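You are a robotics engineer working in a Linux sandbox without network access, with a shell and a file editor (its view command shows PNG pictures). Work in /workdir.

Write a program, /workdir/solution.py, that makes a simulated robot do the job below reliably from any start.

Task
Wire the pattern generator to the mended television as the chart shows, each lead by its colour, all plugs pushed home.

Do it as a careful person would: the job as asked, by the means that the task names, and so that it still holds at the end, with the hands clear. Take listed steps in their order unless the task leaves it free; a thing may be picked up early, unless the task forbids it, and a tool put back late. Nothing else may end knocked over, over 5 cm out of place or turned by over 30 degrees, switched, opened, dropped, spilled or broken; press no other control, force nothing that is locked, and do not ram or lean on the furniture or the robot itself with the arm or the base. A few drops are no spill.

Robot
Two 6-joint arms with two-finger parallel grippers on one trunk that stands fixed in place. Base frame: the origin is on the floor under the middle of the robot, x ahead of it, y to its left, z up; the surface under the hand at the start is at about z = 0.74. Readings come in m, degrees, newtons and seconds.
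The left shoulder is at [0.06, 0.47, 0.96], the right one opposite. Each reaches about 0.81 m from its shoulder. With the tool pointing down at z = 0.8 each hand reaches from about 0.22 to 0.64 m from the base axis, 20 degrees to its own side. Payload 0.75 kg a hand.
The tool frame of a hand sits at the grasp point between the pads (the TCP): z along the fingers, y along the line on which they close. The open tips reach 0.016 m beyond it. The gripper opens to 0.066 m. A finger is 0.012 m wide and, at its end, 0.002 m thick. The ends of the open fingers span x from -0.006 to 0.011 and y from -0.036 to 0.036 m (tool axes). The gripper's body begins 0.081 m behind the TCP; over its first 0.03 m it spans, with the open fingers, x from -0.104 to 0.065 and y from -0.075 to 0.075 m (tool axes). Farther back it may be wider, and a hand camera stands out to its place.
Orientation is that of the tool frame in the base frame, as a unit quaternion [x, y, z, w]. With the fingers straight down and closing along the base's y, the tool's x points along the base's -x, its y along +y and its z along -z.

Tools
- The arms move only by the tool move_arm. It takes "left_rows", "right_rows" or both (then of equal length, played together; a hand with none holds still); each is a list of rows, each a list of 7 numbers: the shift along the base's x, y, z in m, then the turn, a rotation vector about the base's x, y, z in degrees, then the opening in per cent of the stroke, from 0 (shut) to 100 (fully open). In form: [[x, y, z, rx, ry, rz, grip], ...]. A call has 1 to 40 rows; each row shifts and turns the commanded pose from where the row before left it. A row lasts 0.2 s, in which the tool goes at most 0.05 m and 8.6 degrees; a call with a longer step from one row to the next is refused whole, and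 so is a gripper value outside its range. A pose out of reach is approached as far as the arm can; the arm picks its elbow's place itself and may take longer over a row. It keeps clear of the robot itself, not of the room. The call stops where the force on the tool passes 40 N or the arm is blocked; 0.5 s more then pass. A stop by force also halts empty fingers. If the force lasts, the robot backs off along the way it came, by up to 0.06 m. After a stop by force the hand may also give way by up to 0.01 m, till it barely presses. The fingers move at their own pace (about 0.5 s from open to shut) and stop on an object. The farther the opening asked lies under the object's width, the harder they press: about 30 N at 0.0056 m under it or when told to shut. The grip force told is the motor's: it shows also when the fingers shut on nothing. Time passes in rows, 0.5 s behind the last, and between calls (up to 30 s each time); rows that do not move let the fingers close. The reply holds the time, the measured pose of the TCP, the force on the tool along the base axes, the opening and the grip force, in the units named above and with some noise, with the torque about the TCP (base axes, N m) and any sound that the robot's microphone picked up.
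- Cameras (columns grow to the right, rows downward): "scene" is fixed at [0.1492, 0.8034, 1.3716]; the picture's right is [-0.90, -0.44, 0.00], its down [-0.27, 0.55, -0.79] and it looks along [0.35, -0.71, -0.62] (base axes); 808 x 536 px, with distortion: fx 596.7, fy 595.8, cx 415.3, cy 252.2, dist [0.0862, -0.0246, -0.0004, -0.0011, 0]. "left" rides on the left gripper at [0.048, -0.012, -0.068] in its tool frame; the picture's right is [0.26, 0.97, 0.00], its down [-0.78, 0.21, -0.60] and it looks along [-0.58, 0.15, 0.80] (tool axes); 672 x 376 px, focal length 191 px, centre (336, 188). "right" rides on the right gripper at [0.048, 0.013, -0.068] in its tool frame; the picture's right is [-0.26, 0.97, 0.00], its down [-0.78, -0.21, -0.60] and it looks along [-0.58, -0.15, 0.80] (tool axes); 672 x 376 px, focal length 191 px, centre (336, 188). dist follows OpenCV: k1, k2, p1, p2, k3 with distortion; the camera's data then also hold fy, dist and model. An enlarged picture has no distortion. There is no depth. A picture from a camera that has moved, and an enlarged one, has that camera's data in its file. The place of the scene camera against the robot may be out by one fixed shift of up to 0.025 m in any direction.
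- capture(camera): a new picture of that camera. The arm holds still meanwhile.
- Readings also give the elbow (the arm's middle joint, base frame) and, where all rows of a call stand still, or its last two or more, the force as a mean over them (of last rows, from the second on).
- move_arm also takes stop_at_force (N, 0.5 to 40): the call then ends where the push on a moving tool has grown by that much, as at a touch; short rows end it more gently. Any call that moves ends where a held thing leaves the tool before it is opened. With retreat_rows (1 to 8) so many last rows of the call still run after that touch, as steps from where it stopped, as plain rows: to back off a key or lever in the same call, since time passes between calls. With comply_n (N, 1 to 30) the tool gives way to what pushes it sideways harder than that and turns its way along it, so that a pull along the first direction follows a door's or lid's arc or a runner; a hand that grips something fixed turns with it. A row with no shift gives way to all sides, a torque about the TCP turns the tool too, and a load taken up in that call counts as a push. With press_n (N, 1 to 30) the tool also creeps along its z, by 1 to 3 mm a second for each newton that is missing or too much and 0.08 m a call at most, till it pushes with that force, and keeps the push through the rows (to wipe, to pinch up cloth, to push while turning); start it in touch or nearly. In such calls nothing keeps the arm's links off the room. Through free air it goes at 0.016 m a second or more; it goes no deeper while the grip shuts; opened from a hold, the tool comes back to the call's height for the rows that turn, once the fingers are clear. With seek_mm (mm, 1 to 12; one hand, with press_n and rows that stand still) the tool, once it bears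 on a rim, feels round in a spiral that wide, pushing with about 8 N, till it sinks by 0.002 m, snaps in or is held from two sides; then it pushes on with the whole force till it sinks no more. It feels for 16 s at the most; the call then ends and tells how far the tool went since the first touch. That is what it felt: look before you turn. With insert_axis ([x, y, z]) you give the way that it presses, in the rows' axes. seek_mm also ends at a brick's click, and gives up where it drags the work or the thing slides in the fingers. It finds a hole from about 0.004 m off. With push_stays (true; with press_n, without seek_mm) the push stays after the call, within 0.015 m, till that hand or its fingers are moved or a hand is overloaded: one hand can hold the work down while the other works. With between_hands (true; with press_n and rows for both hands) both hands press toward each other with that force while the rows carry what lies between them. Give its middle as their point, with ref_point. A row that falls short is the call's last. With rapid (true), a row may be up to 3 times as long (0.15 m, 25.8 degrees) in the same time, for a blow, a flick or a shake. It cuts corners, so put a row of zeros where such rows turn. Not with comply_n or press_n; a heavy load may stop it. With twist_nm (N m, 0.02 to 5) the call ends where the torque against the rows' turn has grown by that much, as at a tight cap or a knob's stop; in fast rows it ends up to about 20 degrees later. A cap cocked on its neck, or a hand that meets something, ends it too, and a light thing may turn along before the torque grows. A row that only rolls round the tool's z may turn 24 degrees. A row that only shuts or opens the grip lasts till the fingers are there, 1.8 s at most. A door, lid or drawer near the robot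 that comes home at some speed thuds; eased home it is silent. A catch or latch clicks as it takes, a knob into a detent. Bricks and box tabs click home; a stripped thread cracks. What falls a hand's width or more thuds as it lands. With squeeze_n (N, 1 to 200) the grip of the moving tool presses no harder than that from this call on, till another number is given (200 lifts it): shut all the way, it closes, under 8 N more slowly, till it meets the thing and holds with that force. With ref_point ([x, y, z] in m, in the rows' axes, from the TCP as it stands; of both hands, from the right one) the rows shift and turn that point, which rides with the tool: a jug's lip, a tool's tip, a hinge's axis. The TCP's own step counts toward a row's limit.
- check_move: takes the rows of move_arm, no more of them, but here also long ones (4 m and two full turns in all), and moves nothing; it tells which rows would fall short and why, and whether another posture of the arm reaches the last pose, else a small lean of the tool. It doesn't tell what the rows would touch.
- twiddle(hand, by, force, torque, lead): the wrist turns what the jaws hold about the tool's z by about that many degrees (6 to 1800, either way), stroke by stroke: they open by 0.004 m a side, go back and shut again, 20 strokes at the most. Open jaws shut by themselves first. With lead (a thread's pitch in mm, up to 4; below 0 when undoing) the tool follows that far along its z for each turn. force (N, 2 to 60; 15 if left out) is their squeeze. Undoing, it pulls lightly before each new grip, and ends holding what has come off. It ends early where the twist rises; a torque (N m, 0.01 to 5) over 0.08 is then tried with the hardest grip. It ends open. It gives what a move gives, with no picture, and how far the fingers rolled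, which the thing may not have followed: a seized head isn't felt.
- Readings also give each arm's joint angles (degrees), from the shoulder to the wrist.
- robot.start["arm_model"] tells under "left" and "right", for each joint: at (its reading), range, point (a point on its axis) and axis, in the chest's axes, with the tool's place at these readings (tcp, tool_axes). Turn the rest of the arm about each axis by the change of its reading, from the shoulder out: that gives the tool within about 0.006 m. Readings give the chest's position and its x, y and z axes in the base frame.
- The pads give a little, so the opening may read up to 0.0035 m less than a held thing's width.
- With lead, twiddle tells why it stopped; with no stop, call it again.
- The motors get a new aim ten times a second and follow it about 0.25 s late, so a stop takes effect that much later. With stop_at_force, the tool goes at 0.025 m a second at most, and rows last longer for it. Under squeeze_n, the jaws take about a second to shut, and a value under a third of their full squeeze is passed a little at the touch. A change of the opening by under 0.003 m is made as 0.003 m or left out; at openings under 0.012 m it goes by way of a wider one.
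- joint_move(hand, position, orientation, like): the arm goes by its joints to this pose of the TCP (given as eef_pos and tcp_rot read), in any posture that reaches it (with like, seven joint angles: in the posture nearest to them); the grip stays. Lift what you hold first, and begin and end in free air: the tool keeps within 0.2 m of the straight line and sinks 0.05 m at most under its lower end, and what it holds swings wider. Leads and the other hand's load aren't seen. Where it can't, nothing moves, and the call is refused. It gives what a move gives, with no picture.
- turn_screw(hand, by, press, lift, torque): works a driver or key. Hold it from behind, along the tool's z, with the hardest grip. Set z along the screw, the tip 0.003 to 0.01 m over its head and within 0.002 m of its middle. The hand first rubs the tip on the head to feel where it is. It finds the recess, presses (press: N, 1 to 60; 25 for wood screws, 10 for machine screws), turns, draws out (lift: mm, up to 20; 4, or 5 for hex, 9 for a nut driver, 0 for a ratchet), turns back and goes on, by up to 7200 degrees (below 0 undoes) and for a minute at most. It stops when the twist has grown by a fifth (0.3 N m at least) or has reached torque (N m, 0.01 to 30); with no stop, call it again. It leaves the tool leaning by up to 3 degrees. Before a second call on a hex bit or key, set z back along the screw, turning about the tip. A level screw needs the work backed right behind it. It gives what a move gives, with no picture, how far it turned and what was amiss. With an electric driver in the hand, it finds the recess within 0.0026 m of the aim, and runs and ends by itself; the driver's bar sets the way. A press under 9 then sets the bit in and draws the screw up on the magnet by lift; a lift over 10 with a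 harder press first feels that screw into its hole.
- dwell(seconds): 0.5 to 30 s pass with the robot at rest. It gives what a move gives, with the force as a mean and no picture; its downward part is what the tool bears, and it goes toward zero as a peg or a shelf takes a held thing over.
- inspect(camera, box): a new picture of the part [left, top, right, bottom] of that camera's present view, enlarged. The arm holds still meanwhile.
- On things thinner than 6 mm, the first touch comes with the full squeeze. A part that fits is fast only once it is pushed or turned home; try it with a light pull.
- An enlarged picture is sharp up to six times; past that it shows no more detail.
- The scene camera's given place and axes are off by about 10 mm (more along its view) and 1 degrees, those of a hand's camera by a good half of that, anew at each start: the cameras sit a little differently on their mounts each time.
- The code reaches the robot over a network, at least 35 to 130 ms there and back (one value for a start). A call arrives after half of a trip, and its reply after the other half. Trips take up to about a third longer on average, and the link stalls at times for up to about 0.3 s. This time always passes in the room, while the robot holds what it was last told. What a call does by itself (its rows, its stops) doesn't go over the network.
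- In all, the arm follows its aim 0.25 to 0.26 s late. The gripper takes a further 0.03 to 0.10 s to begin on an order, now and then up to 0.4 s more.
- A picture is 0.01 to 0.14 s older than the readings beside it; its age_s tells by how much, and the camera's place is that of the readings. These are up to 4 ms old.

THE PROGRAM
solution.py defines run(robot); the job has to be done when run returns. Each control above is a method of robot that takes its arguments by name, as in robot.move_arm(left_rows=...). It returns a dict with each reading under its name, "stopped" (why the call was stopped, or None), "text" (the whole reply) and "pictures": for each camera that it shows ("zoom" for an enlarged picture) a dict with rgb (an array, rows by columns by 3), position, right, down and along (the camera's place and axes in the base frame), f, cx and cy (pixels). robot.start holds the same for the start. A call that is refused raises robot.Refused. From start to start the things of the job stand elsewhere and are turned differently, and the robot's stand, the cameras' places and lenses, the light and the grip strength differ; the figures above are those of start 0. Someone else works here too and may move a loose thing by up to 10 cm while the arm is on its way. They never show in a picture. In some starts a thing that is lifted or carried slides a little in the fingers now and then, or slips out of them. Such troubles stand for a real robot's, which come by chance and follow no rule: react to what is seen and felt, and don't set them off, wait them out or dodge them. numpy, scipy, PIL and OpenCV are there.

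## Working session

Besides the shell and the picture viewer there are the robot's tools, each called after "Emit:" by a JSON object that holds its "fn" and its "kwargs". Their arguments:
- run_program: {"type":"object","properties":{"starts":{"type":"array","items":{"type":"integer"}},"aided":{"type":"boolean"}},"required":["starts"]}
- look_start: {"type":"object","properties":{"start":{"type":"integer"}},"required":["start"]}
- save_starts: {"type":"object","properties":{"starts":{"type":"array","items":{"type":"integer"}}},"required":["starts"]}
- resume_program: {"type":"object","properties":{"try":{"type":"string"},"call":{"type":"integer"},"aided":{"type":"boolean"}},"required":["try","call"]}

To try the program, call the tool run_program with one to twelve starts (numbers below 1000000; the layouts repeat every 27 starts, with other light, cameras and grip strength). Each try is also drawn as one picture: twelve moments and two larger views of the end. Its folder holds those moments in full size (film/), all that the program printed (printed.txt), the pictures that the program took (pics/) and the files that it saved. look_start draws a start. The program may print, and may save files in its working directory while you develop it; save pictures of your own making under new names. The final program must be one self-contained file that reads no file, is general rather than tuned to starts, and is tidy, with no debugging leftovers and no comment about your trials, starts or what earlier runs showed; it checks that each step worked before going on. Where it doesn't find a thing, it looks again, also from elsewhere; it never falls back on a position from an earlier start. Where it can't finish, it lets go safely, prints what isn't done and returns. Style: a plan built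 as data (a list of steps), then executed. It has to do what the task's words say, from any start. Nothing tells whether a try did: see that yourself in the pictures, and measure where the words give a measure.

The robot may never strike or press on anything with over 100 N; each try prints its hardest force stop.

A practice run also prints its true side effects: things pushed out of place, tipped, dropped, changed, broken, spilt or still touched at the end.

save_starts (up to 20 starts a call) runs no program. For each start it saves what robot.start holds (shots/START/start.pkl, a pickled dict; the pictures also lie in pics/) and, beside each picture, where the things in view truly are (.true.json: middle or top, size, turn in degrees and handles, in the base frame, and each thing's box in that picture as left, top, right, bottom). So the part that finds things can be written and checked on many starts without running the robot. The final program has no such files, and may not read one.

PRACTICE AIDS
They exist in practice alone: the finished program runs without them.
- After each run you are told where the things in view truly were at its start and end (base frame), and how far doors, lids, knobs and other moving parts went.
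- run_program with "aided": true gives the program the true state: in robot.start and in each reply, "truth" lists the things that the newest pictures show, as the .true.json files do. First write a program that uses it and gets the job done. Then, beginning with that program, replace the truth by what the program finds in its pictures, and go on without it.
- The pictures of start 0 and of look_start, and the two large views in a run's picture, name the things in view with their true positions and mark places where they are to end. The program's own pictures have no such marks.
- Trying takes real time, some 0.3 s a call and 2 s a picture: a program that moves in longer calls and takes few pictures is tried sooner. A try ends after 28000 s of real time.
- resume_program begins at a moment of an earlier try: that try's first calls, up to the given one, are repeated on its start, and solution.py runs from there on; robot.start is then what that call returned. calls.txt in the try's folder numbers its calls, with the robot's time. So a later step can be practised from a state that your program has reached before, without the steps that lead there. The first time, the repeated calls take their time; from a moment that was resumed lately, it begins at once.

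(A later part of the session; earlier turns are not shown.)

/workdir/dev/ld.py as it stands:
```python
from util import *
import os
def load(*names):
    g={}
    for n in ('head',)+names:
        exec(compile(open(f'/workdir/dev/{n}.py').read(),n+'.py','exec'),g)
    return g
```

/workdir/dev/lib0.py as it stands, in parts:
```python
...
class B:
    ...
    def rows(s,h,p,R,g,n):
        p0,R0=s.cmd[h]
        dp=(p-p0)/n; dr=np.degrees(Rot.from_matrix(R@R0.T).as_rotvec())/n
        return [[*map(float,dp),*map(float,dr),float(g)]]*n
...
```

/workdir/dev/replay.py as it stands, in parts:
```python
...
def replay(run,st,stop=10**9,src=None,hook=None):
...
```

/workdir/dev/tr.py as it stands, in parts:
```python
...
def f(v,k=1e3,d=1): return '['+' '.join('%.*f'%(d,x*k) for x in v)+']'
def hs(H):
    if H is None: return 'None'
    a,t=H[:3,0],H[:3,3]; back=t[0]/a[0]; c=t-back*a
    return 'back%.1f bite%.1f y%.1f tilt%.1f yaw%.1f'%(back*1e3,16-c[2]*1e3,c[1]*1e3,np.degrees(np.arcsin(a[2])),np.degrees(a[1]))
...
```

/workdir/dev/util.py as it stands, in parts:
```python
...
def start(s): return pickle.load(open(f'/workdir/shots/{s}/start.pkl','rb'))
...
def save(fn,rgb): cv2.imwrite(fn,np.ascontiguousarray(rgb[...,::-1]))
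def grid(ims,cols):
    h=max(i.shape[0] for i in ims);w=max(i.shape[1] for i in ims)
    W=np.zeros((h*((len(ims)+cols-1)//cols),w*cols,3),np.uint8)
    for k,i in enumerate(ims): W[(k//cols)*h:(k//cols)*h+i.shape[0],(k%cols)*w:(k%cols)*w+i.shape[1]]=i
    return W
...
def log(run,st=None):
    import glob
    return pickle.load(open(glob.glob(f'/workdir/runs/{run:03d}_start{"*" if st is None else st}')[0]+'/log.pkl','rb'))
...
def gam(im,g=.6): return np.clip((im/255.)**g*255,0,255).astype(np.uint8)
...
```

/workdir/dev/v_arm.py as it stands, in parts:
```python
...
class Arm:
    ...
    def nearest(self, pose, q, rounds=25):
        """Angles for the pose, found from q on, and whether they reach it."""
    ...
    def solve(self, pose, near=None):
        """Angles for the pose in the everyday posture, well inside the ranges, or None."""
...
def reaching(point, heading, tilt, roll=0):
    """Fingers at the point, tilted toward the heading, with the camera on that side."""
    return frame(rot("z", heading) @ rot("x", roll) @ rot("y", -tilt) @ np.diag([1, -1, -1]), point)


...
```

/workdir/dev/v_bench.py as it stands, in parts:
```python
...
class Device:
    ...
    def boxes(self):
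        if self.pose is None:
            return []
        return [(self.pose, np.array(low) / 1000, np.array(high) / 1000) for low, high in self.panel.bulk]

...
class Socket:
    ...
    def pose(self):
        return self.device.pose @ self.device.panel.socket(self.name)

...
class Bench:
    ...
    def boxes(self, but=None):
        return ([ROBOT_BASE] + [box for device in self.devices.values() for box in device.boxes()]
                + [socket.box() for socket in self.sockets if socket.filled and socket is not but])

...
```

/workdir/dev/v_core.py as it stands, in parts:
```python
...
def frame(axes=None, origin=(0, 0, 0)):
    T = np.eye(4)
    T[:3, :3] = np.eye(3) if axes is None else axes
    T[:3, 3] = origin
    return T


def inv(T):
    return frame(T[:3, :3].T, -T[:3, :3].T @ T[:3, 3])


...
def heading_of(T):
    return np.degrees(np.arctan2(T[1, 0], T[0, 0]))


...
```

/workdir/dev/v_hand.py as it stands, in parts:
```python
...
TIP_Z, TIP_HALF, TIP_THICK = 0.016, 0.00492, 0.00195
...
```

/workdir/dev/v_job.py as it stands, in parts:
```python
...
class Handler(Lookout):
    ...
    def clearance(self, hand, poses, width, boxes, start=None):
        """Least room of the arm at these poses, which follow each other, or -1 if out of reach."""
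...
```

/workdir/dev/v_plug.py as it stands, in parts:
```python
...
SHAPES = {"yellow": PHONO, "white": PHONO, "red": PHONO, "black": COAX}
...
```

```bash
cd /workdir/dev; cat tr.py shw.py | head -70; python tr.py 31 29 70 190 advance match plugfit strain 2>&1 | cut -c1-190 | head -70
```

```text
from ld import *
import sys
g=load('v_core'); globals().update(g)
def f(v,k=1e3,d=1): return '['+' '.join('%.*f'%(d,x*k) for x in v)+']'
def hs(H):
    if H is None: return 'None'
    a,t=H[:3,0],H[:3,3]; back=t[0]/a[0]; c=t-back*a
    return 'back%.1f bite%.1f y%.1f tilt%.1f yaw%.1f'%(back*1e3,16-c[2]*1e3,c[1]*1e3,np.degrees(np.arcsin(a[2])),np.degrees(a[1]))
def trace(run,st,a=0,b=10**9,skip=()):
    n=0
    for k,v in log(run,st):
        if k=='call':
            n=v[0]
            if a<=n<=b and (v[3]['stopped'] or v[3].get('heard')): print(n,'STOP',str(v[3]['stopped'])[:95],v[3].get('heard'))
        elif k=='note' and a<=n<=b and v[0] not in skip:
            t=v[0]
            if t=='measure': print(n,t,f(v[1][:3,3]),f(rotvec(v[1][:3,:3]),57.3),hs(v[2]))
            elif t=='advance': print(n,' adv %.1f'%(v[1]*1e3),f(v[2]),f(v[3],1,0))
            elif t=='push': print(n,t,v[1],f(v[2]),v[3:])
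            elif t=='down': print(n,t,'%.1f'%(v[1]*1e3),f(v[2][:3]),f(v[2][3:],57.3),f(v[3],1,0))
            elif t=='taken': print(n,t,v[1],v[2],hs(v[3]))
            elif t=='hold': print(n,'HOLD',v[1],v[2],'tilt%.0f roll%.0f back%.0f raised%.1f bite%.1f open%.0f'%(np.degrees(np.arcsin(v[3]['frame'][0,2])),v[3]['roll'],v[3]['back']*1e3,v[3]['raised']*1e3,v[3]['bite']*1e3,v[4]*1e3),v[5])
            elif t=='survey': print(n,t,v[1],'%.2f'%v[2],f(v[3],1e3,0),v[4])
            elif t=='plugfit': print(n,' fit %.2f'%v[3])
            elif t=='match': print(n,' match',v[2],'%.2f'%v[3],f(v[4],1,2))
            elif t in('trouble','say'): print(n,'!!',*v[1:])
if __name__=='__main__':
    a=sys.argv[1:]; trace(*[int(x) for x in a if x.isdigit()],skip=[x for x in a if not x.isdigit()])
from util import *
import sys
def overlay_all(run,st,a,b,cols=3,out='/tmp/o.png',scale=.75):
    from ld import load
    g=load('v_core','v_panel','v_hand','v_arm','v_bench','v_plug')
    L=dlog(run,st); ims=[]; cur=None
    for k,v in L:
        if k=='call':
            n,name,kw,r=v
            cur=None
            if r['pictures'] and name in('inspect','capture') and a<=n<=b:
                p=list(r['pictures'].values())[0]; cur=[gam(p['rgb'],.7).copy(),g['View'](p)]; ims.append(cur[0])
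                cv2.putText(cur[0],str(n),(4,20),0,.7,(255,0,255),2)
        elif k=='note' and cur and v[0]=='plugfit':
            P,_=g['SHAPES'][v[1]].outline(v[2])
            for u in cur[1].project(P): cv2.circle(cur[0],(int(u[0]*4),int(u[1]*4)),5,(0,255,0),-1,cv2.LINE_AA,2)
            cv2.putText(cur[0],'%.2f'%v[3],(64,20),0,.7,(255,0,255),2)
    ims=[cv2.resize(i,None,fx=scale,fy=scale,interpolation=cv2.INTER_AREA) for i in ims]
    save(out,grid(ims,cols)); print(len(ims))
if __name__=='__main__': overlay_all(*map(int,sys.argv[1:5]))
70 survey black 0.69 [488 322 747] False
71 survey black 0.69 [454 -146 747] False
75 survey white 1.10 [226 -346 746] True
78 survey yellow 0.90 [466 -550 746] True
79 survey black 1.00 [396 -594 747] True
88 HOLD the yellow lead in VIDEO of the generator left tilt0 roll0 back25 raised4.4 bite1.9 open22 False
98 down -1.4 [-0.8 -0.9 -1.4] [-0.2 -0.1 -0.2] [0 -0 4]
102 taken 0.011 0.011 back26.2 bite2.0 y0.2 tilt-1.2 yaw0.3
112 HOLD the yellow lead in VIDEO of the generator right tilt30 roll0 back34 raised0.0 bite4.4 open22 False
124 down 0.8 [0.2 1.1 0.8] [0.2 0.0 -0.2] [-0 -1 6]
128 taken 0.011 0.011 back32.7 bite3.8 y0.0 tilt30.3 yaw-0.3
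134 !! no clear way for the right hand
138 HOLD the red lead in RIGHT of the generator left tilt25 roll-10 back34 raised0.0 bite3.1 open22 False
148 down 1.0 [0.5 -0.6 1.1] [0.0 -0.2 0.1] [-12 11 6]
152 taken 0.0107 0.0107 back33.9 bite0.8 y0.2 tilt23.9 yaw-0.1
161 HOLD the red lead in RIGHT of the generator left tilt30 roll0 back34 raised0.0 bite4.4 open22 False
172 down 0.7 [0.3 0.3 0.7] [0.3 0.0 -0.1] [-10 11 9]
176 taken 0.011 0.011 back33.7 bite3.4 y-0.0 tilt29.6 yaw0.1
182 measure [-26.8 -1.4 2.6] [-0.1 1.0 -0.3] back33.9 bite3.8 y-0.1 tilt30.1 yaw0.2
188 measure [-6.7 -0.1 -0.0] [0.1 0.1 0.1] back33.9 bite3.9 y-0.1 tilt30.1 yaw0.0
```

```bash
cd /workdir/dev; python tr.py 31 29 120 900 advance match plugfit strain survey measure push say 2>&1 | grep -A2 -E "STOP|yellow lead in VIDEO of the gen|!!" | grep -v snap | cut -c1-170 | tail -42; python shw.py 31 29 126 140
```

```text
134 !! no clear way for the right hand
138 HOLD the red lead in RIGHT of the generator left tilt25 roll-10 back34 raised0.0 bite3.1 open22 False
148 down 1.0 [0.5 -0.6 1.1] [0.0 -0.2 0.1] [-12 11 6]
--
223 HOLD the red lead in RIGHT of the television right tilt21 roll10 back34 raised0.0 bite3.4 open22 False
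233 down 1.5 [0.0 0.5 1.5] [-0.1 0.1 0.4] [-8 -1 12]
--
312 HOLD the black lead in RF OUT of the generator right tilt30 roll0 back30 raised0.0 bite5.0 open19 False
323 down 0.8 [-0.0 0.6 0.8] [0.3 0.2 0.1] [-5 -7 7]
--
359 HOLD the yellow lead in VIDEO of the television right tilt0 roll0 back32 raised0.0 bite6.2 open22 False
369 down 0.2 [0.9 0.4 0.2] [-0.1 -0.1 -0.4] [-2 0 11]
--
444 HOLD the white lead in LEFT of the television right tilt0 roll-16 back32 raised0.0 bite4.2 open19 False
454 down 1.7 [1.3 -0.2 1.4] [0.1 -0.2 -0.1] [4 -0 20]
--
479 STOP stopped in row 1 (right hand): the force on the tool passed its limit at 40 N (the readings are None
482 taken 0.011 0.011 back33.2 bite4.4 y0.0 tilt22.0 yaw-0.0
541 HOLD the black lead in AERIAL of the television right tilt21 roll5 back30 raised0.0 bite4.6 open23 False
552 down 0.8 [-0.0 -0.1 0.7] [-0.2 0.1 0.1] [-10 -1 12]
--
609 HOLD the white lead in LEFT of the generator left tilt0 roll16 back32 raised0.0 bite4.2 open19 False
620 down 1.6 [1.2 0.0 1.3] [-0.1 -0.1 0.3] [3 -1 14]
--
695 HOLD the yellow lead in VIDEO of the generator left tilt0 roll0 back39 raised0.0 bite6.2 open22 False
705 down 0.4 [0.6 -1.2 0.4] [-0.2 -0.2 0.2] [6 -9 8]
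709 taken 0.0104 0.0104 back40.3 bite4.8 y0.3 tilt-0.5 yaw0.3
718 HOLD the yellow lead in VIDEO of the generator left tilt0 roll0 back32 raised0.0 bite6.2 open22 False
726 down 9.2 [2.4 -1.5 9.2] [-0.7 -0.3 0.2] [-1 4 13]
728 !! the fingers don't get down beside its plug
731 HOLD the yellow lead in VIDEO of the generator left tilt0 roll0 back32 raised4.4 bite1.9 open22 False
739 down 5.7 [0.5 0.0 5.7] [-0.5 -0.1 0.1] [-4 7 8]
741 !! the fingers don't get down beside its plug
744 HOLD the yellow lead in VIDEO of the generator left tilt0 roll0 back32 raised0.0 bite6.2 open22 False
752 down 8.8 [1.8 -1.3 8.8] [-0.7 -0.5 -0.2] [-3 7 10]
754 !! the fingers don't get down beside its plug
757 HOLD the yellow lead in VIDEO of the generator left tilt0 roll0 back32 raised4.4 bite1.9 open22 False
765 down 5.0 [-0.2 -0.1 5.0] [0.1 -0.0 -0.2] [-5 11 6]
767 !! the fingers don't get down beside its plug
3
```

View /workdir/runs/031_start29/film.png

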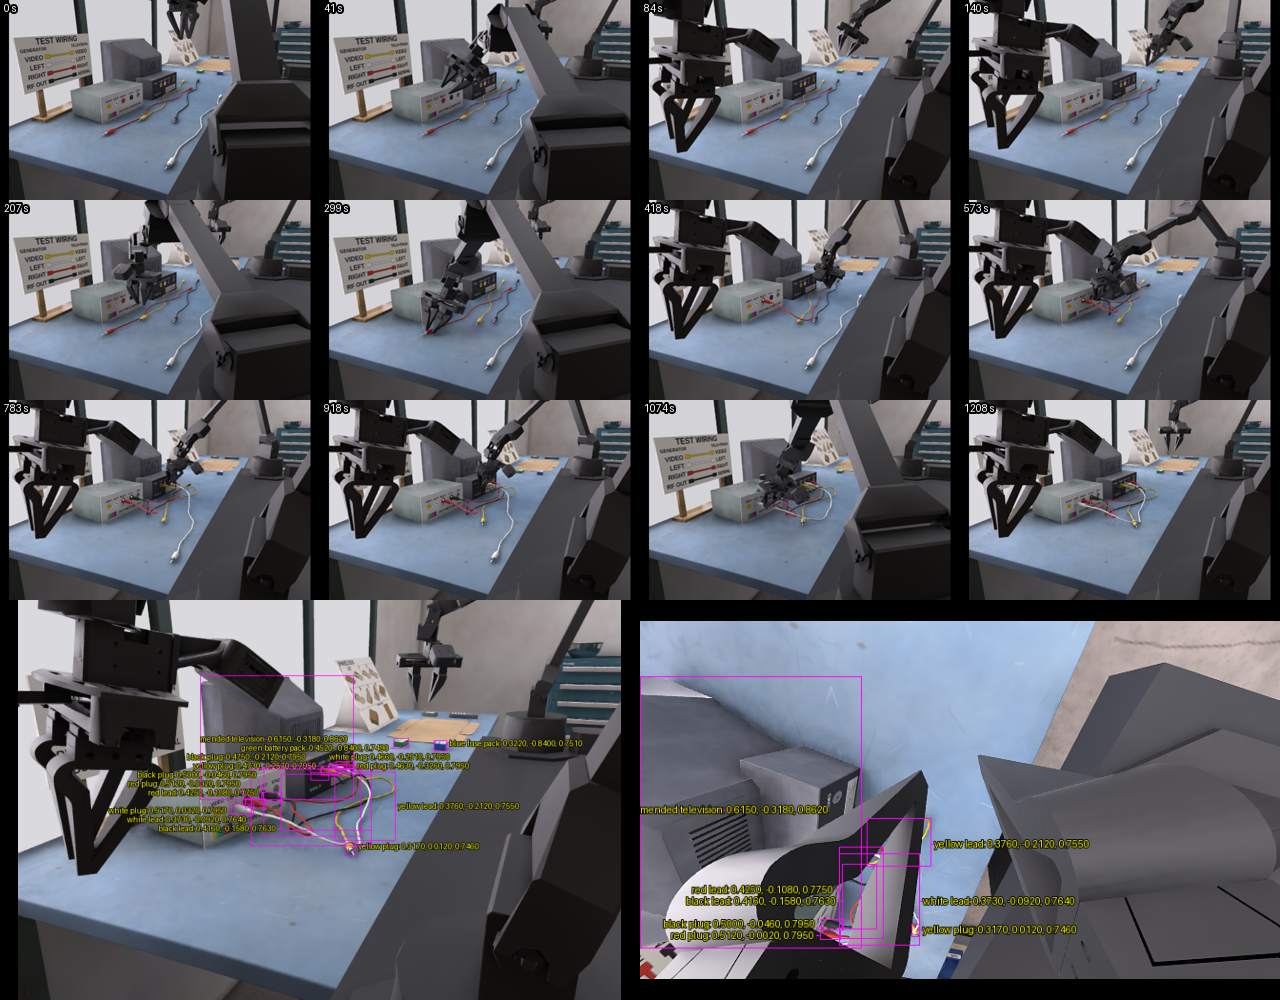

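```bash
cd /workdir/dev; python shw.py 31 29 690 735; python tr.py 31 29 468 484 match strain 2>&1 | cut -c1-250; python - <<'E'
from util import *
for k,v in log(31,29):
    if k=='call' and 474<=v[0]<=482 and v[1]=='move_arm': print(v[0],np.round(v[3]['right_eef_pos'],4),np.round(v[3]['right_ft_force']),v[3]['right_grip_width'],np.round(v[2]['right_rows'][0],4))
E
```

```text
12
470  fit 0.95
478 down 0.2 [-0.2 -1.1 0.1] [-0.1 0.3 0.3] [-7 -4 15]
479 STOP stopped in row 1 (right hand): the force on the tool passed its limit at 40 N (the readings are None
482  fit 0.96
482 taken 0.011 0.011 back33.2 bite4.4 y0.0 tilt22.0 yaw-0.0
474 [ 0.292  -0.339   0.7626] [0. 0. 2.] 0.0212 [-0.0013 -0.0009 -0.0065 -0.0137  0.1974  0.0426 32.5758]
475 [ 0.2909 -0.3403  0.7594] [1. 2. 2.] 0.0212 [-0.0015 -0.0013 -0.0033 -0.1235  0.2468  0.0719 32.5758]
476 [ 0.2906 -0.3409  0.7577] [0. 1. 4.] 0.0212 [ 0.0004  0.0006 -0.0017  0.0333 -0.0231  0.0651 32.5758]
477 [ 0.2902 -0.3414  0.7561] [-3. -2.  7.] 0.0215 [ 0.0007  0.001  -0.0016  0.1066 -0.0857  0.0354 32.5758]
478 [ 0.2904 -0.3414  0.756 ] [-7. -4. 15.] 0.0215 [ 0.0009  0.0012 -0.0016  0.1479 -0.1295 -0.0119 32.5758]
479 [ 0.288  -0.3408  0.7562] [-1.  0.  0.] 0.011 [0. 0. 0. 0. 0. 0. 0.]
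480 [ 0.2881 -0.3415  0.7684] [ 5.  3. -8.] 0.011 [ 0.0005  0.0004  0.0072  0.2651 -0.3446 -0.0732  0.    ]
481 [ 0.2879 -0.3435  0.8043] [-1. -0. -6.] 0.011 [ 0.0005 -0.0003  0.0119 -0.0998 -0.1621 -0.0795  0.    ]
```

View /tmp/o.png

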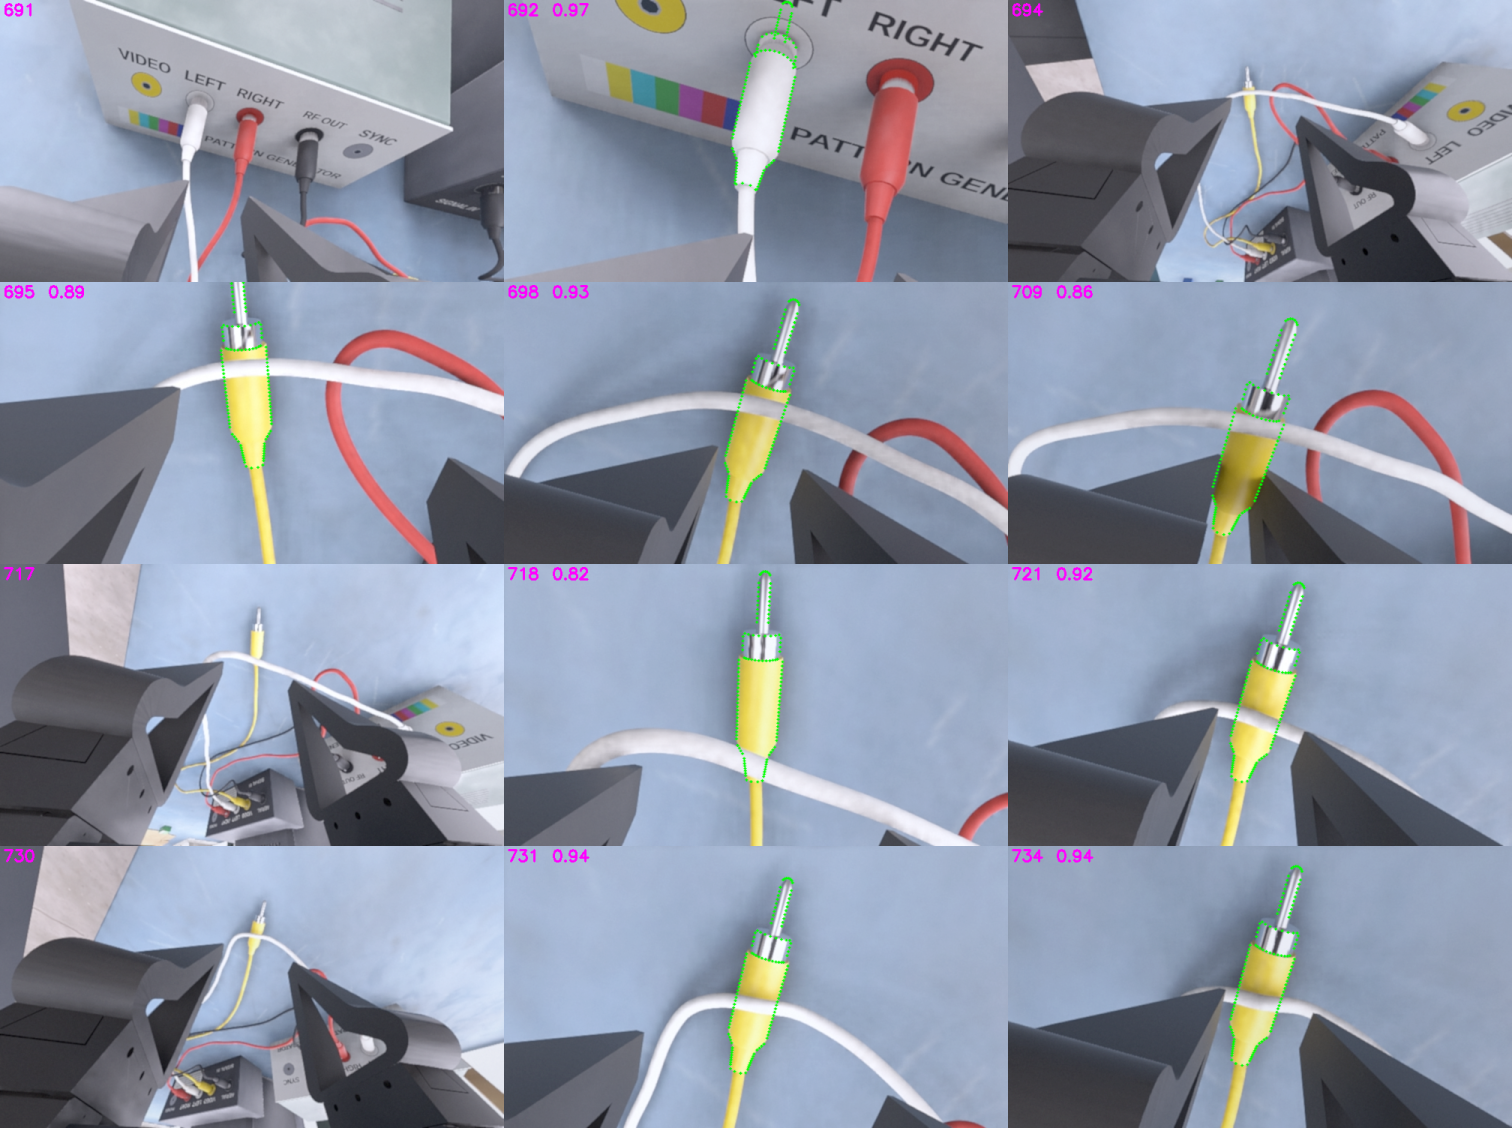

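```bash
cd /workdir/dev; python tr.py 31 35 100 900 advance match plugfit strain survey push 2>&1 | grep -v snap | grep -B4 -E "!! (the|its|no)" | cut -c1-150 | head -24;  python tr.py 31 35 600 740 advance match plugfit strain survey push measure| cut -c1-120 | head -40
```

```text
158 HOLD the yellow lead in VIDEO of the generator left tilt20 roll0 back39 raised0.0 bite4.9 open22 False
169 down 0.2 [-0.3 -0.3 0.2] [-0.0 -0.1 -0.2] [-10 10 9]
173 taken 0.0109 0.0109 back39.4 bite3.5 y-0.0 tilt19.7 yaw-0.2
176 STOP None pop
181 !! the arm can't keep to the straight way
--
490 measure [7.1 0.2 0.2] [0.5 -0.4 -0.0] back28.2 bite3.9 y-0.2 tilt25.7 yaw-0.6
495 !! check 0.9 [ 6.5 -0.4  0. ] -0.8 False
502 !! regrip 0.0054 [-0.8 -0.7  0.1]
512 !! check 0.94 [13.7 -0.   0. ] 0.0 True
516 !! its plug is no longer where it was seen
541 HOLD the yellow lead in VIDEO of the generator left tilt21 roll0 back34 raised0.0 bite4.8 open22 False
552 down 0.6 [-0.2 0.5 0.5] [0.2 -0.1 0.1] [-7 8 11]
556 taken 0.0102 0.0102 back34.0 bite3.1 y0.0 tilt20.9 yaw-0.1
564 !! the arm can't keep to the straight way
564 !! no way to take its plug
564 !! no way to take its plug
567 HOLD the yellow lead in VIDEO of the generator left tilt21 roll0 back34 raised0.0 bite4.8 open22 False
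578 down 0.5 [0.4 0.2 0.5] [-0.1 -0.1 -0.1] [-3 2 11]
582 taken 0.0109 0.0109 back33.7 bite3.5 y-0.0 tilt20.9 yaw-0.2
590 !! the arm can't keep to the straight way
590 !! no way to take its plug
593 HOLD the yellow lead in VIDEO of the generator left tilt21 roll0 back34 raised0.0 bite4.8 open22 False
604 down 0.5 [0.6 -0.1 0.5] [-0.0 -0.1 -0.2] [-5 4 10]
604 down 0.5 [0.6 -0.1 0.5] [-0.0 -0.1 -0.2] [-5 4 10]
608 taken 0.0106 0.0106 back33.7 bite3.4 y-0.0 tilt21.0 yaw-0.4
616 !! the arm can't keep to the straight way
616 !! no way to take its plug
619 HOLD the yellow lead in VIDEO of the generator left tilt21 roll0 back34 raised0.0 bite4.8 open22 False
630 down 0.3 [0.7 -1.4 0.3] [-0.2 -0.5 -0.3] [-0 -1 12]
634 taken 0.0109 0.0109 back34.4 bite3.7 y-0.0 tilt21.3 yaw-0.4
642 !! the arm can't keep to the straight way
645 !! check 0.96 [13.8 -0.   0. ] 0.1 True
648 !! check 0.15 [11.7  0.9  0. ] -0.8 True
651 !! check 0.14 [ 9.2 -1.1  0. ] 0.4 True
654 !! check 0.15 [15.9 -0.4  0. ] -0.8 True
654 !! its plug has come loose
660 HOLD the red lead in RIGHT of the generator left tilt30 roll0 back34 raised0.0 bite4.4 open22 False
671 down 0.2 [0.7 -0.2 0.2] [0.1 -0.1 0.1] [-7 7 9]
675 taken 0.0102 0.0102 back33.5 bite4.0 y-0.2 tilt25.6 yaw0.2
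704 !! check 0.89 [7.2 0.4 0. ] -1.1 False
711 !! regrip 0.0058 [-0.3 -0.2 -0.1]
714 STOP None snap
720 !! check 0.91 [12.8  0.3  0. ] -0.8 True
723 !! check 0.97 [13.8  0.2  0. ] 0.3 True
726 !! check 0.94 [12.6  0.3  0. ] -1.1 True
729 !! check 0.86 [7.3 0.3 0. ] 0.0 True
733 !! check 0.98 [13.3 -0.1  0. ] -0.5 True
736 !! check 0.96 [13.3  0.2  0. ] -0.7 True
739 !! check 0.94 [ 8.9 -0.5  0. ] 0.5 True
```

View /workdir/runs/031_start35/film.png

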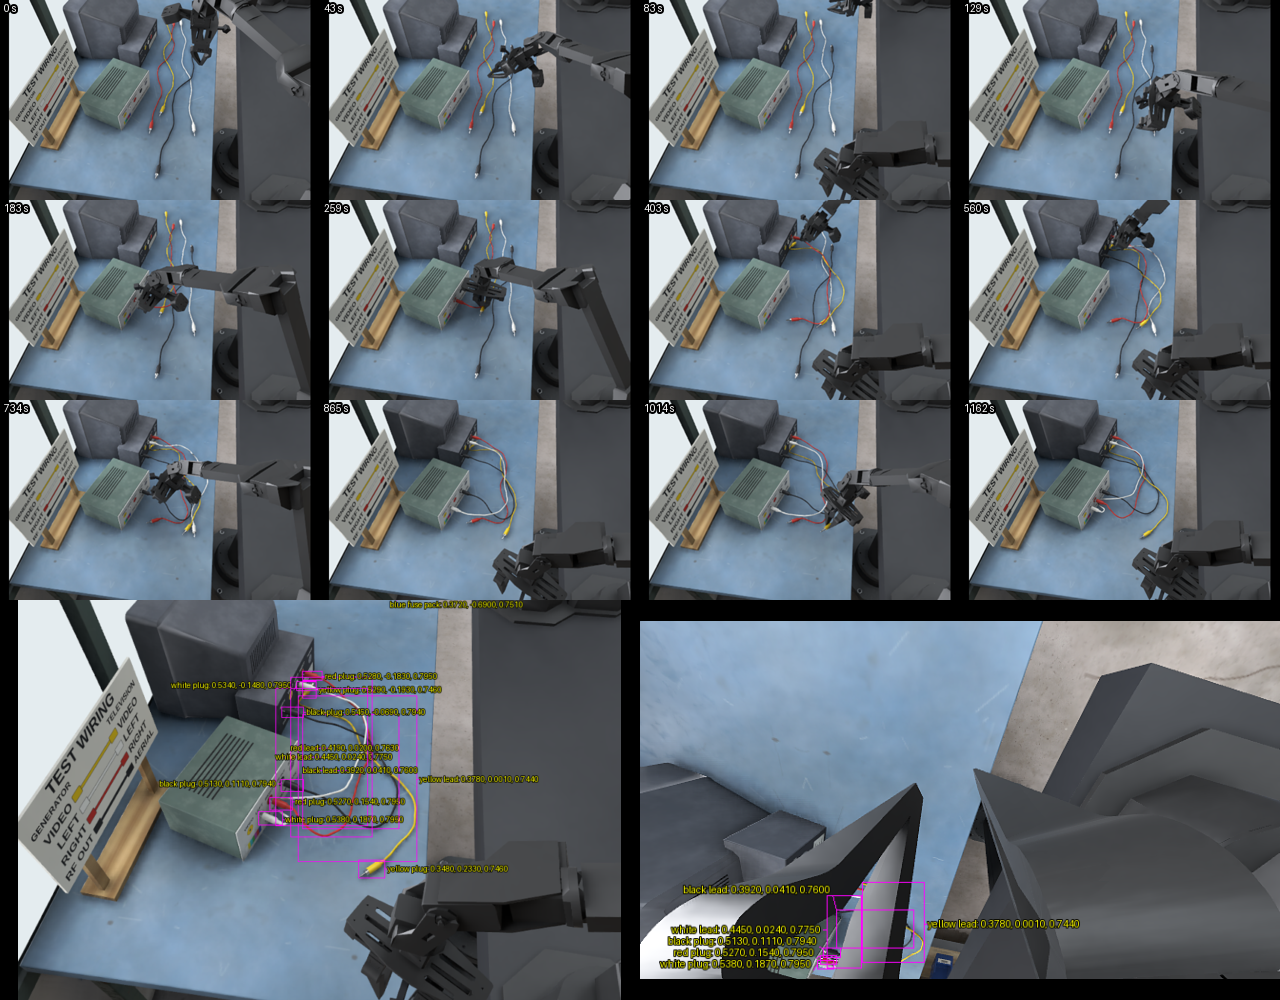

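```bash
cd /workdir/dev; python shw.py 31 35 134 181; python - <<'E'
from util import *
for k,v in log(31,35):
    if k=='call' and 169<=v[0]<=182 and v[1]=='move_arm': print(v[0],np.round(v[3]['left_eef_pos'],3),np.round(v[3]['left_ft_force']),v[3]['left_grip_width'],len(v[2]['left_rows']),np.round(v[3]['left_joint angles']),v[3].get('heard'))
E
```

```text
9
169 [0.423 0.145 0.755] [-10.  10.   9.] 0.0208 2 [ 48.  51.   0.  70. -16.  72. -38.] None
170 [0.424 0.145 0.756] [-6.  6.  9.] 0.0109 2 [ 48.  51.   0.  70. -16.  72. -38.] None
171 [0.423 0.145 0.765] [ 6. -8. -5.] 0.0109 5 [ 48.  50.   0.  70. -16.  73. -38.] None
172 [0.422 0.144 0.8  ] [ 0. -1. -6.] 0.0109 5 [ 48.  47.   0.  70. -15.  77. -39.] None
174 [0.455 0.215 0.85 ] [  8. -10.  -9.] 0.0109 20 [ 38.  18.   0. 123. -97.  12. -62.] None
176 [0.363 0.169 0.805] [-6.  7.  1.] 0.0109 20 [ 52.  38.   0.  86. -16.  73. -33.] pop
177 [0.36  0.164 0.776] [ 2. -1.  3.] 0.0109 6 [ 52.  40.   0.  89. -15.  66. -32.] None
178 [0.36  0.163 0.763] [ 2. -1.  3.] 0.0109 4 [ 52.  42.   0.  89. -15.  64. -32.] None
179 [0.359 0.164 0.757] [-2.  2.  2.] 0.0109 3 [ 52.  42.   0.  89. -16.  64. -32.] None
180 [0.36  0.162 0.756] [ 1. -2.  2.] 0.0208 2 [ 52.  42.   0.  89. -16.  63. -32.] None
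181 [0.361 0.161 0.811] [ 2. -2. -5.] 0.0208 7 [ 52.  36.   0.  88. -15.  70. -34.] None
182 [0.312 0.492 0.947] [6. 0. 1.] 0.0208 17 [   0.  -19.    0.  133.   -8.   61. -112.] None
```

View /tmp/o.png

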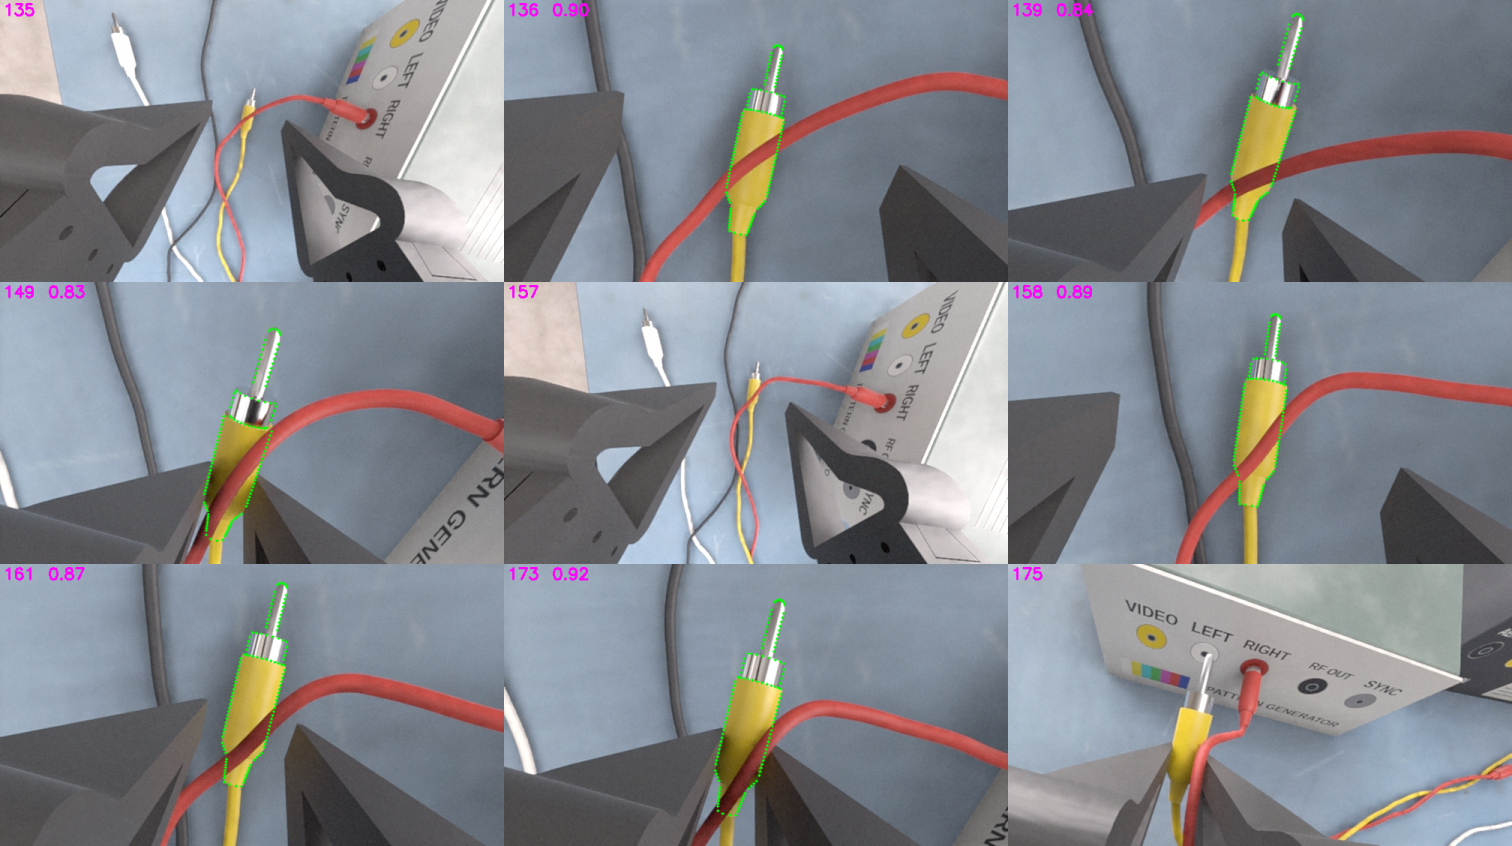

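```bash
cd /workdir/dev; cat lay.py; cat > t_reach.py <<'E'
from replay import *
import sys
for st in (38,35,29):
    g,b=replay(31,st,95); globals().update(g)
    print(st,[(d.name[0],d.pose[:2,3].round(3),round(heading_of(d.pose))) for d in b.devices.values()])
    s=[s for s in b.sockets if (s.device.name[0],s.colour)==({38:'t',35:'g',29:'g'}[st],{38:'red',35:'yellow',29:'yellow'}[st])][0]
    h=b.hands[{38:'right',35:'left',29:'right'}[st]]; shape=SHAPES[s.colour]
    for nm,back in(('entry',.034),('regrip',shape.length-.0005)):
      for tilt in(36,30,24,18,12):
        held=inv(reaching((-back,0,0),0,tilt)@frame(origin=(0,0,0.0065-TIP_Z))); out=[]
        for shift in ((shape.pin+.002,0,0),(-.03,0,.006),(-.07,0,.07)):
            P=s.pose@frame(origin=shift)@inv(held); q=h.arm.solve(P)
            q0=h.arm.nearest(P,np.array([-np.arctan2(P[1,3]-h.sign*.47,P[0,3]-.06),.4,1.6,0,.7,0]))
            out.append('%s %3.0f'%(np.degrees(q0[0][1:5]).round().astype(int) if q0[1] else 'unreach',1e3*b.clearance(h,[P],.026,b.boxes(s))))
        print(nm,tilt,*out)
E
python t_reach.py; python -c "
from util import *
m=start(0)['arm_model']['left']; print(m['range'])"
```

```text
from ld import *
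from replay import truth
def layout(g,s):
    T=truth(s); out={}
    for n,key,half in(('pattern generator','generator',.076),('mended television','television',.136)):
        if n in T:
            t=T[n][0]; hd=t['yaw']+90; c=np.array(t['centre'][:2])-half*np.array([np.cos(np.radians(hd)),np.sin(np.radians(hd))])
            out[key]=g['standing'](c[0],c[1],hd)
    plugs=[]
    for c in('yellow','white','red','black'):
        ps=sorted(T[c+' plug'],key=lambda t:-t['centre'][1]); sh=g['SHAPES'][c]
        for t,sg in zip(ps,(1,-1)):
            hd=(t['yaw']+90)%180
            if sg<0: hd-=180
            plugs.append((c,sg,g['frame'](g['rot']('z',hd),t['centre'])@g['frame'](origin=(sh.length/2,0,0))))
    return out,plugs
if __name__=='__main__':
    g=load('v_core','v_panel','v_hand','v_arm','v_bench','v_plug'); globals().update(g)
    for s in range(27):
        D,P=layout(g,s); bx=[]
        for k,p in D.items():
            d=Device(k,'left'); d.pose=p; bx+=d.boxes()
        print(s,len(D),' '.join('%s%+d:%d/%d'%(c[0],sg,1e3*room_left(SHAPES[c].balls(p)[2:5],bx),1e3*room_left(SHAPES[c].balls(p),bx)) for c,sg,p in P if room_left(SHAPES[c].balls(p),bx)<.075))
found 8
rgl 0.0 38 [('g', array([0.482, 0.1  ]), 3), ('t', array([ 0.423, -0.195]), -11)]
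entry 36 [ 24 121 -65  35]  10 [ 21 125 -63  39]   4 [  9 126 -50  48]  37
entry 30 [ 23 119 -52  33]  10 [ 20 123 -52  36]  17 [  8 124 -41  47]  51
entry 24 [ 23 116 -39  34]  11 [ 19 121 -40  35]  29 [  8 122 -32  46]  65
entry 18 [ 23 113 -26  36]   8 [ 19 119 -28  36]  41 [  8 120 -23  47]  78
entry 12 [ 24 110 -15  39]  -1 [ 20 116 -17  39]  45 [  9 118 -14  49]  88
regrip 36 [ 23 123 -65  37]  26 [ 20 126 -62  40] -11 [  9 127 -49  50]  37
regrip 30 [ 22 121 -53  34]  32 [ 19 125 -52  37]  -1 [  8 125 -41  48]  51
regrip 24 [ 22 119 -40  34]  32 [ 18 123 -40  36]  11 [  7 124 -32  47]  64
regrip 18 [ 22 116 -27  35]  30 [ 18 121 -28  36]  25 [  7 122 -23  48]  77
regrip 12 [ 22 113 -16  38]  20 [ 18 119 -17  38]  39 [  7 120 -15  49]  89
found 8
rgl 1.9 35 [('g', array([0.54 , 0.147]), -16), ('t', array([ 0.548, -0.152]), -9)]
entry 36 [ 33 104 -45  12] -1000 [ 26 115 -68  10] -1000 [ 12 122 -44  15] -1000
entry 30 [ 34  99 -21  20]  10 [ 27 110 -30  16] -1000 [ 13 117 -23  22] 100
entry 24 [ 35  93 -11  29]  11 [ 28 105 -15  24]  55 [ 15 112 -13  31] 100
entry 18 [37 87 -6 38]  11 [ 30 100  -8  33]  47 [ 17 107  -8  39] 100
entry 12 [40 80 -4 48]  11 [32 94 -4 42]  40 [ 19 102  -4  47] 100
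regrip 36 [ 30 109 -57  11] -1000 [ 24 120 -81  10] -1000 [  9 126 -49  15] -1000
regrip 30 [ 31 104 -25  17]  32 [ 24 115 -36  14] -1000 [ 10 122 -26  21] 121
regrip 24 [ 32  99 -13  26]  32 [ 25 111 -17  22]  71 [ 11 117 -15  29] 121
regrip 18 [34 93 -7 35]  31 [ 27 105  -9  31]  62 [ 14 112  -8  37] 121
regrip 12 [36 87 -4 45]  26 [ 29 100  -5  39]  53 [ 16 107  -5  46] 121
found 8
ygl 14.5 29 [('g', array([ 0.519, -0.007]), -10), ('t', array([ 0.474, -0.295]), -8)]
entry 36 unreach -1000 unreach -1000 unreach -1000
entry 30 unreach -1000 unreach -1000 unreach -1000
entry 24 unreach -1000 unreach -1000 unreach -1000
entry 18 unreach -1000 unreach -1000 unreach -1000
entry 12 unreach -1000 unreach -1000 unreach -1000
regrip 36 unreach -1000 unreach -1000 unreach -1000
regrip 30 unreach -1000 unreach -1000 unreach -1000
regrip 24 unreach -1000 unreach -1000 unreach -1000
regrip 18 unreach -1000 unreach -1000 unreach -1000
regrip 12 unreach -1000 unreach -1000 unreach -1000
[[-175.0, 175.0], [-104.0, 70.0], [0.0, 0.0], [2.0, 178.0], [-175.0, 175.0], [-105.0, 126.0], [-175.0, 175.0]]
```

```bash
cd /workdir/dev; cat > sheet.py <<'E'
from util import *
import sys
run=int(sys.argv[1]); ims=[]
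for st in map(int,sys.argv[2:]):
    last=None; n=0; pend=None
    for k,v in log(run,st):
        if k=='call': n=v[0]
        elif k=='note' and v[0]=='clutter': last=v
        elif k=='note' and v[0]=='hold':
            im=gam(np.clip(last[2],0,255).astype(np.uint8),.7)[20:-20,20:-20].transpose(1,0,2)[::-1,::-1].copy(); im=cv2.resize(im,None,fx=1.25,fy=1.25)
            h=v[3]; cv2.putText(im,'%d:%d'%(st,n),(2,12),0,.4,(0,0,0),1); cv2.putText(im,'c%.0f b%.0f'%(h['cost'],h['back']*1e3)+'R'*(h['raised']>0),(2,146),0,.4,(0,0,0),1)
            pend=im if h['cost']>=10 else None
            if pend is not None: ims.append(im)
save('/tmp/o.png',grid(ims,9)); print(len(ims))
E
python sheet.py 31 29 31 34 35 37 38 42 48
```

```text
27
```

View /tmp/o.png

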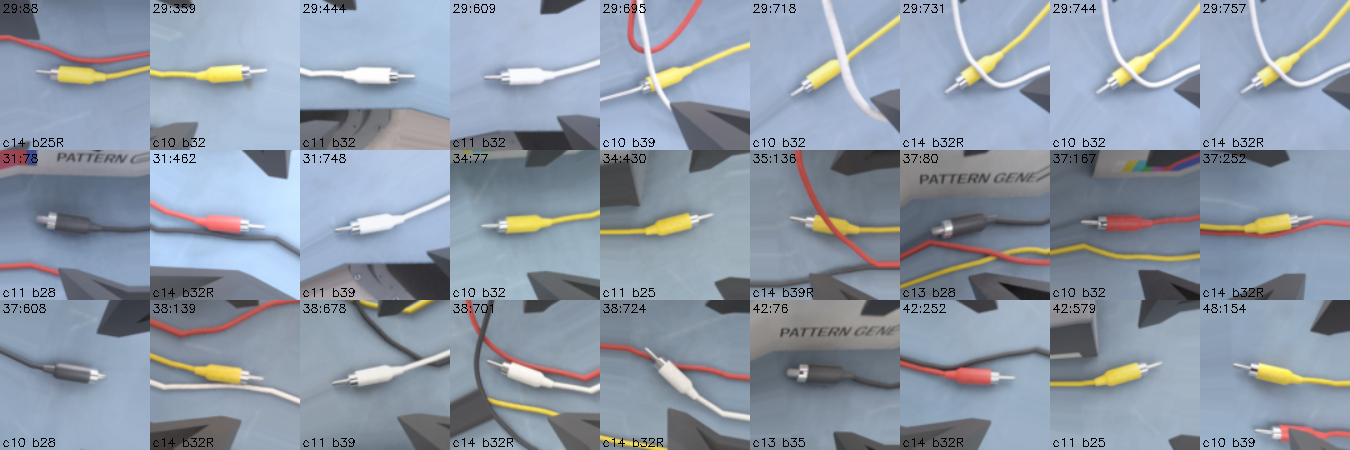

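```bash
cd /workdir/dev; cat > holds.py <<'E'
from tr import *
run=int(sys.argv[1])
for st in map(int,sys.argv[2:]):
    n=0; cur=None; rows=[]
    for k,v in log(run,st):
        if k=='call': n=v[0]
        elif k=='note':
            if v[0]=='hold':
                h=v[3]; cur=dict(n=n,c=h['cost'],s='%s %s t%.0f r%.0f b%.0f bite%.1f'%(v[1].split()[1][0],v[2][0],np.degrees(np.arcsin(h['frame'][0,2])),h['roll'],h['back']*1e3,h['bite']*1e3),m=0,ok=False); rows.append(cur)
            elif cur is None: pass
            elif v[0]=='down': cur['s']+=' | dn%.1f F%.0f'%(v[1]*1e3,v[3][2])
            elif v[0]=='taken': cur['s']+=' | w%.1f %s'%(v[2]*1e3,hs(v[3]))
            elif v[0]=='measure': cur['m']+=1; cur['last']=hs(v[2])+f(v[1][:3,3])
            elif v[0]=='say' and v[1]=='check': cur['ok']=True
    for r in rows:
        if r['c']<10 and (not r['ok'] or r['m']>3): print(st,r['n'],r['s'],r['m'],r.get('last',''),r['ok'])
    print(st,'firm ok',sum(r['ok'] and r['c']<10 for r in rows))
E
python holds.py 31 29 31 34 37 38 42 48
```

```text
29 112 y r t30 r0 b34 bite4.4 | dn0.8 F6 | w11.0 back32.7 bite3.8 y0.0 tilt30.3 yaw-0.3 0  False
29 138 r l t25 r-10 b34 bite3.1 | dn1.0 F6 | w10.7 back33.9 bite0.8 y0.2 tilt23.9 yaw-0.1 0  False
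29 223 r r t21 r10 b34 bite3.4 | dn1.5 F12 | w10.7 back33.6 bite0.3 y-0.4 tilt25.2 yaw-0.8 0  False
29 firm ok 7
31 100 b l t30 r0 b30 bite5.0 | dn3.8 F10 | w12.6 back27.9 bite1.3 y0.0 tilt29.3 yaw1.6 0  False
31 195 r l t30 r0 b34 bite4.4 | dn0.7 F7 | w10.5 back33.4 bite1.8 y0.3 tilt29.3 yaw-1.1 1 back33.3 bite1.4 y0.5 tilt29.0 yaw-1.6[-25.6 -0.5 0.8] False
31 227 r l t30 r0 b34 bite4.4 | dn0.8 F6 | w10.9 back33.9 bite2.3 y0.3 tilt29.4 yaw-0.7 1 back33.5 bite1.3 y0.5 tilt28.9 yaw-0.7[-25.2 0.7 1.6] False
31 485 r r t30 r0 b34 bite4.4 | dn1.2 F14 | w10.5 back31.6 bite1.7 y-0.1 tilt29.8 yaw0.5 1 back31.6 bite1.3 y-0.1 tilt25.0 yaw0.2[-23.0 2.6 6.6] False
31 590 y r t25 r10 b34 bite3.1 | dn1.7 F6 | w10.5 back33.1 bite0.9 y-0.1 tilt24.6 yaw0.5 0  False
31 firm ok 8
34 515 w r t25 r-5 b34 bite3.8 | dn2.8 F3 | w11.0 back34.1 bite0.7 y-0.0 tilt25.8 yaw0.7 0  False
34 604 b l t30 r0 b30 bite5.0 | dn1.4 F8 | w12.4 back29.5 bite4.0 y-0.1 tilt28.7 yaw-0.1 6 back29.5 bite3.9 y0.1 tilt25.8 yaw-0.5[4.7 -0.0 0.4] True
34 firm ok 8
37 firm ok 8
38 314 b r t30 r-10 b30 bite3.3 | dn2.6 F3 | w12.3 back30.1 bite1.1 y-0.0 tilt28.8 yaw0.6 0  False
38 336 b r t30 r0 b30 bite5.0 | dn0.9 F11 | w12.5 back28.9 bite4.1 y0.0 tilt29.2 yaw0.4 6 back29.0 bite4.3 y-0.1 tilt25.8 yaw0.7[4.2 -0.0 1.2] True
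38 753 w l t21 r0 b34 bite4.8 | dn2.8 F3 | w10.2 back32.9 bite1.3 y-0.1 tilt24.5 yaw-0.1 0  False
38 firm ok 8
42 168 y l t21 r-10 b34 bite3.4 | dn3.1 F3 | w10.3 back33.7 bite-0.4 y0.2 tilt20.4 yaw-0.0 0  False
42 firm ok 8
48 68 r r t25 r10 b34 bite3.1 | dn2.6 F7 | w10.6 back32.9 bite0.9 y-0.2 tilt24.3 yaw0.1 0  False
48 244 r l t25 r-10 b34 bite3.1 | dn1.6 F8 | w10.9 back32.8 bite1.3 y0.2 tilt24.7 yaw-0.2 0  False
48 firm ok 8
```

```bash
cd /workdir/dev; cat > t_down.py <<'E'
from tr import *
run=int(sys.argv[1])
for a in sys.argv[2:]:
    st,n0=map(int,a.split(':')); side=None; out=[]
    for k,v in log(run,st):
        if k=='call' and n0<v[0]<n0+17 and v[1]=='move_arm':
            side=list(v[2])[0][:-5]; r=v[3]; out.append('%.1f/%.0f'%(r[side+'_eef_pos'][2]*1e3-740,r[side+'_ft_force'][2])+('G' if v[2][side+'_rows'][0][6]==0 else ''))
    print(a,*out[4:13])
E
python t_down.py 31 31:100 31:195 31:227 31:485 31:590 34:515 38:314 38:753 42:168 48:68 48:244 29:223
```

```text
31:100 24.8/2 18.8/3 16.7/5 16.4/10 16.3/10G 25.2/-7G 60.1/-6G 62.2/-5G 36.6/3G
31:195 25.5/3 19.3/4 17.2/3 15.7/3 14.3/5 14.3/7 14.3/11G 23.7/-6G 59.0/-6G
31:227 26.7/3 23.8/2 18.8/3 15.6/4 14.7/3 13.9/6 14.0/6G 26.9/-7G 59.8/-6G
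31:485 30.0/2 28.7/2 23.7/3 20.4/4 18.9/8 18.8/14 18.8/16G 30.1/-6G 63.6/-6G
31:590 30.4/3 24.2/2 21.3/3 20.6/4 20.3/6 20.1/5G 32.4/-6G 66.8/-5G 66.4/-6G
34:515 28.0/4 22.3/3 20.2/3 19.1/3 19.0/6G 32.2/-6G 67.2/-5G 61.9/2G 39.0/4G
38:314 27.1/3 21.3/3 19.0/3 18.1/3 18.0/5G 30.0/-6G 63.4/-6G 61.6/2G 38.0/4G
38:753 29.1/4 25.9/3 20.3/4 19.0/3 19.0/4G 29.9/-6G 61.5/-6G 67.5/1G 42.0/3G
42:168 28.1/4 22.7/4 19.9/3 19.7/3 19.5/4G 26.4/-6G 63.2/-5G 66.2/-3G 42.4/2G
48:68 27.6/3 21.3/4 18.8/4 18.7/7 18.2/6G 29.5/-6G 65.3/-5G 66.3/-5G 37.2/2G
48:244 30.9/3 25.4/4 21.9/3 21.1/3 21.0/8 20.6/6G 30.5/-5G 64.8/-4G 68.4/-5G
29:223 30.4/4 24.1/3 21.0/4 19.7/8 19.6/12 19.2/12G 32.1/-6G 67.9/-5G 69.8/-4G
```

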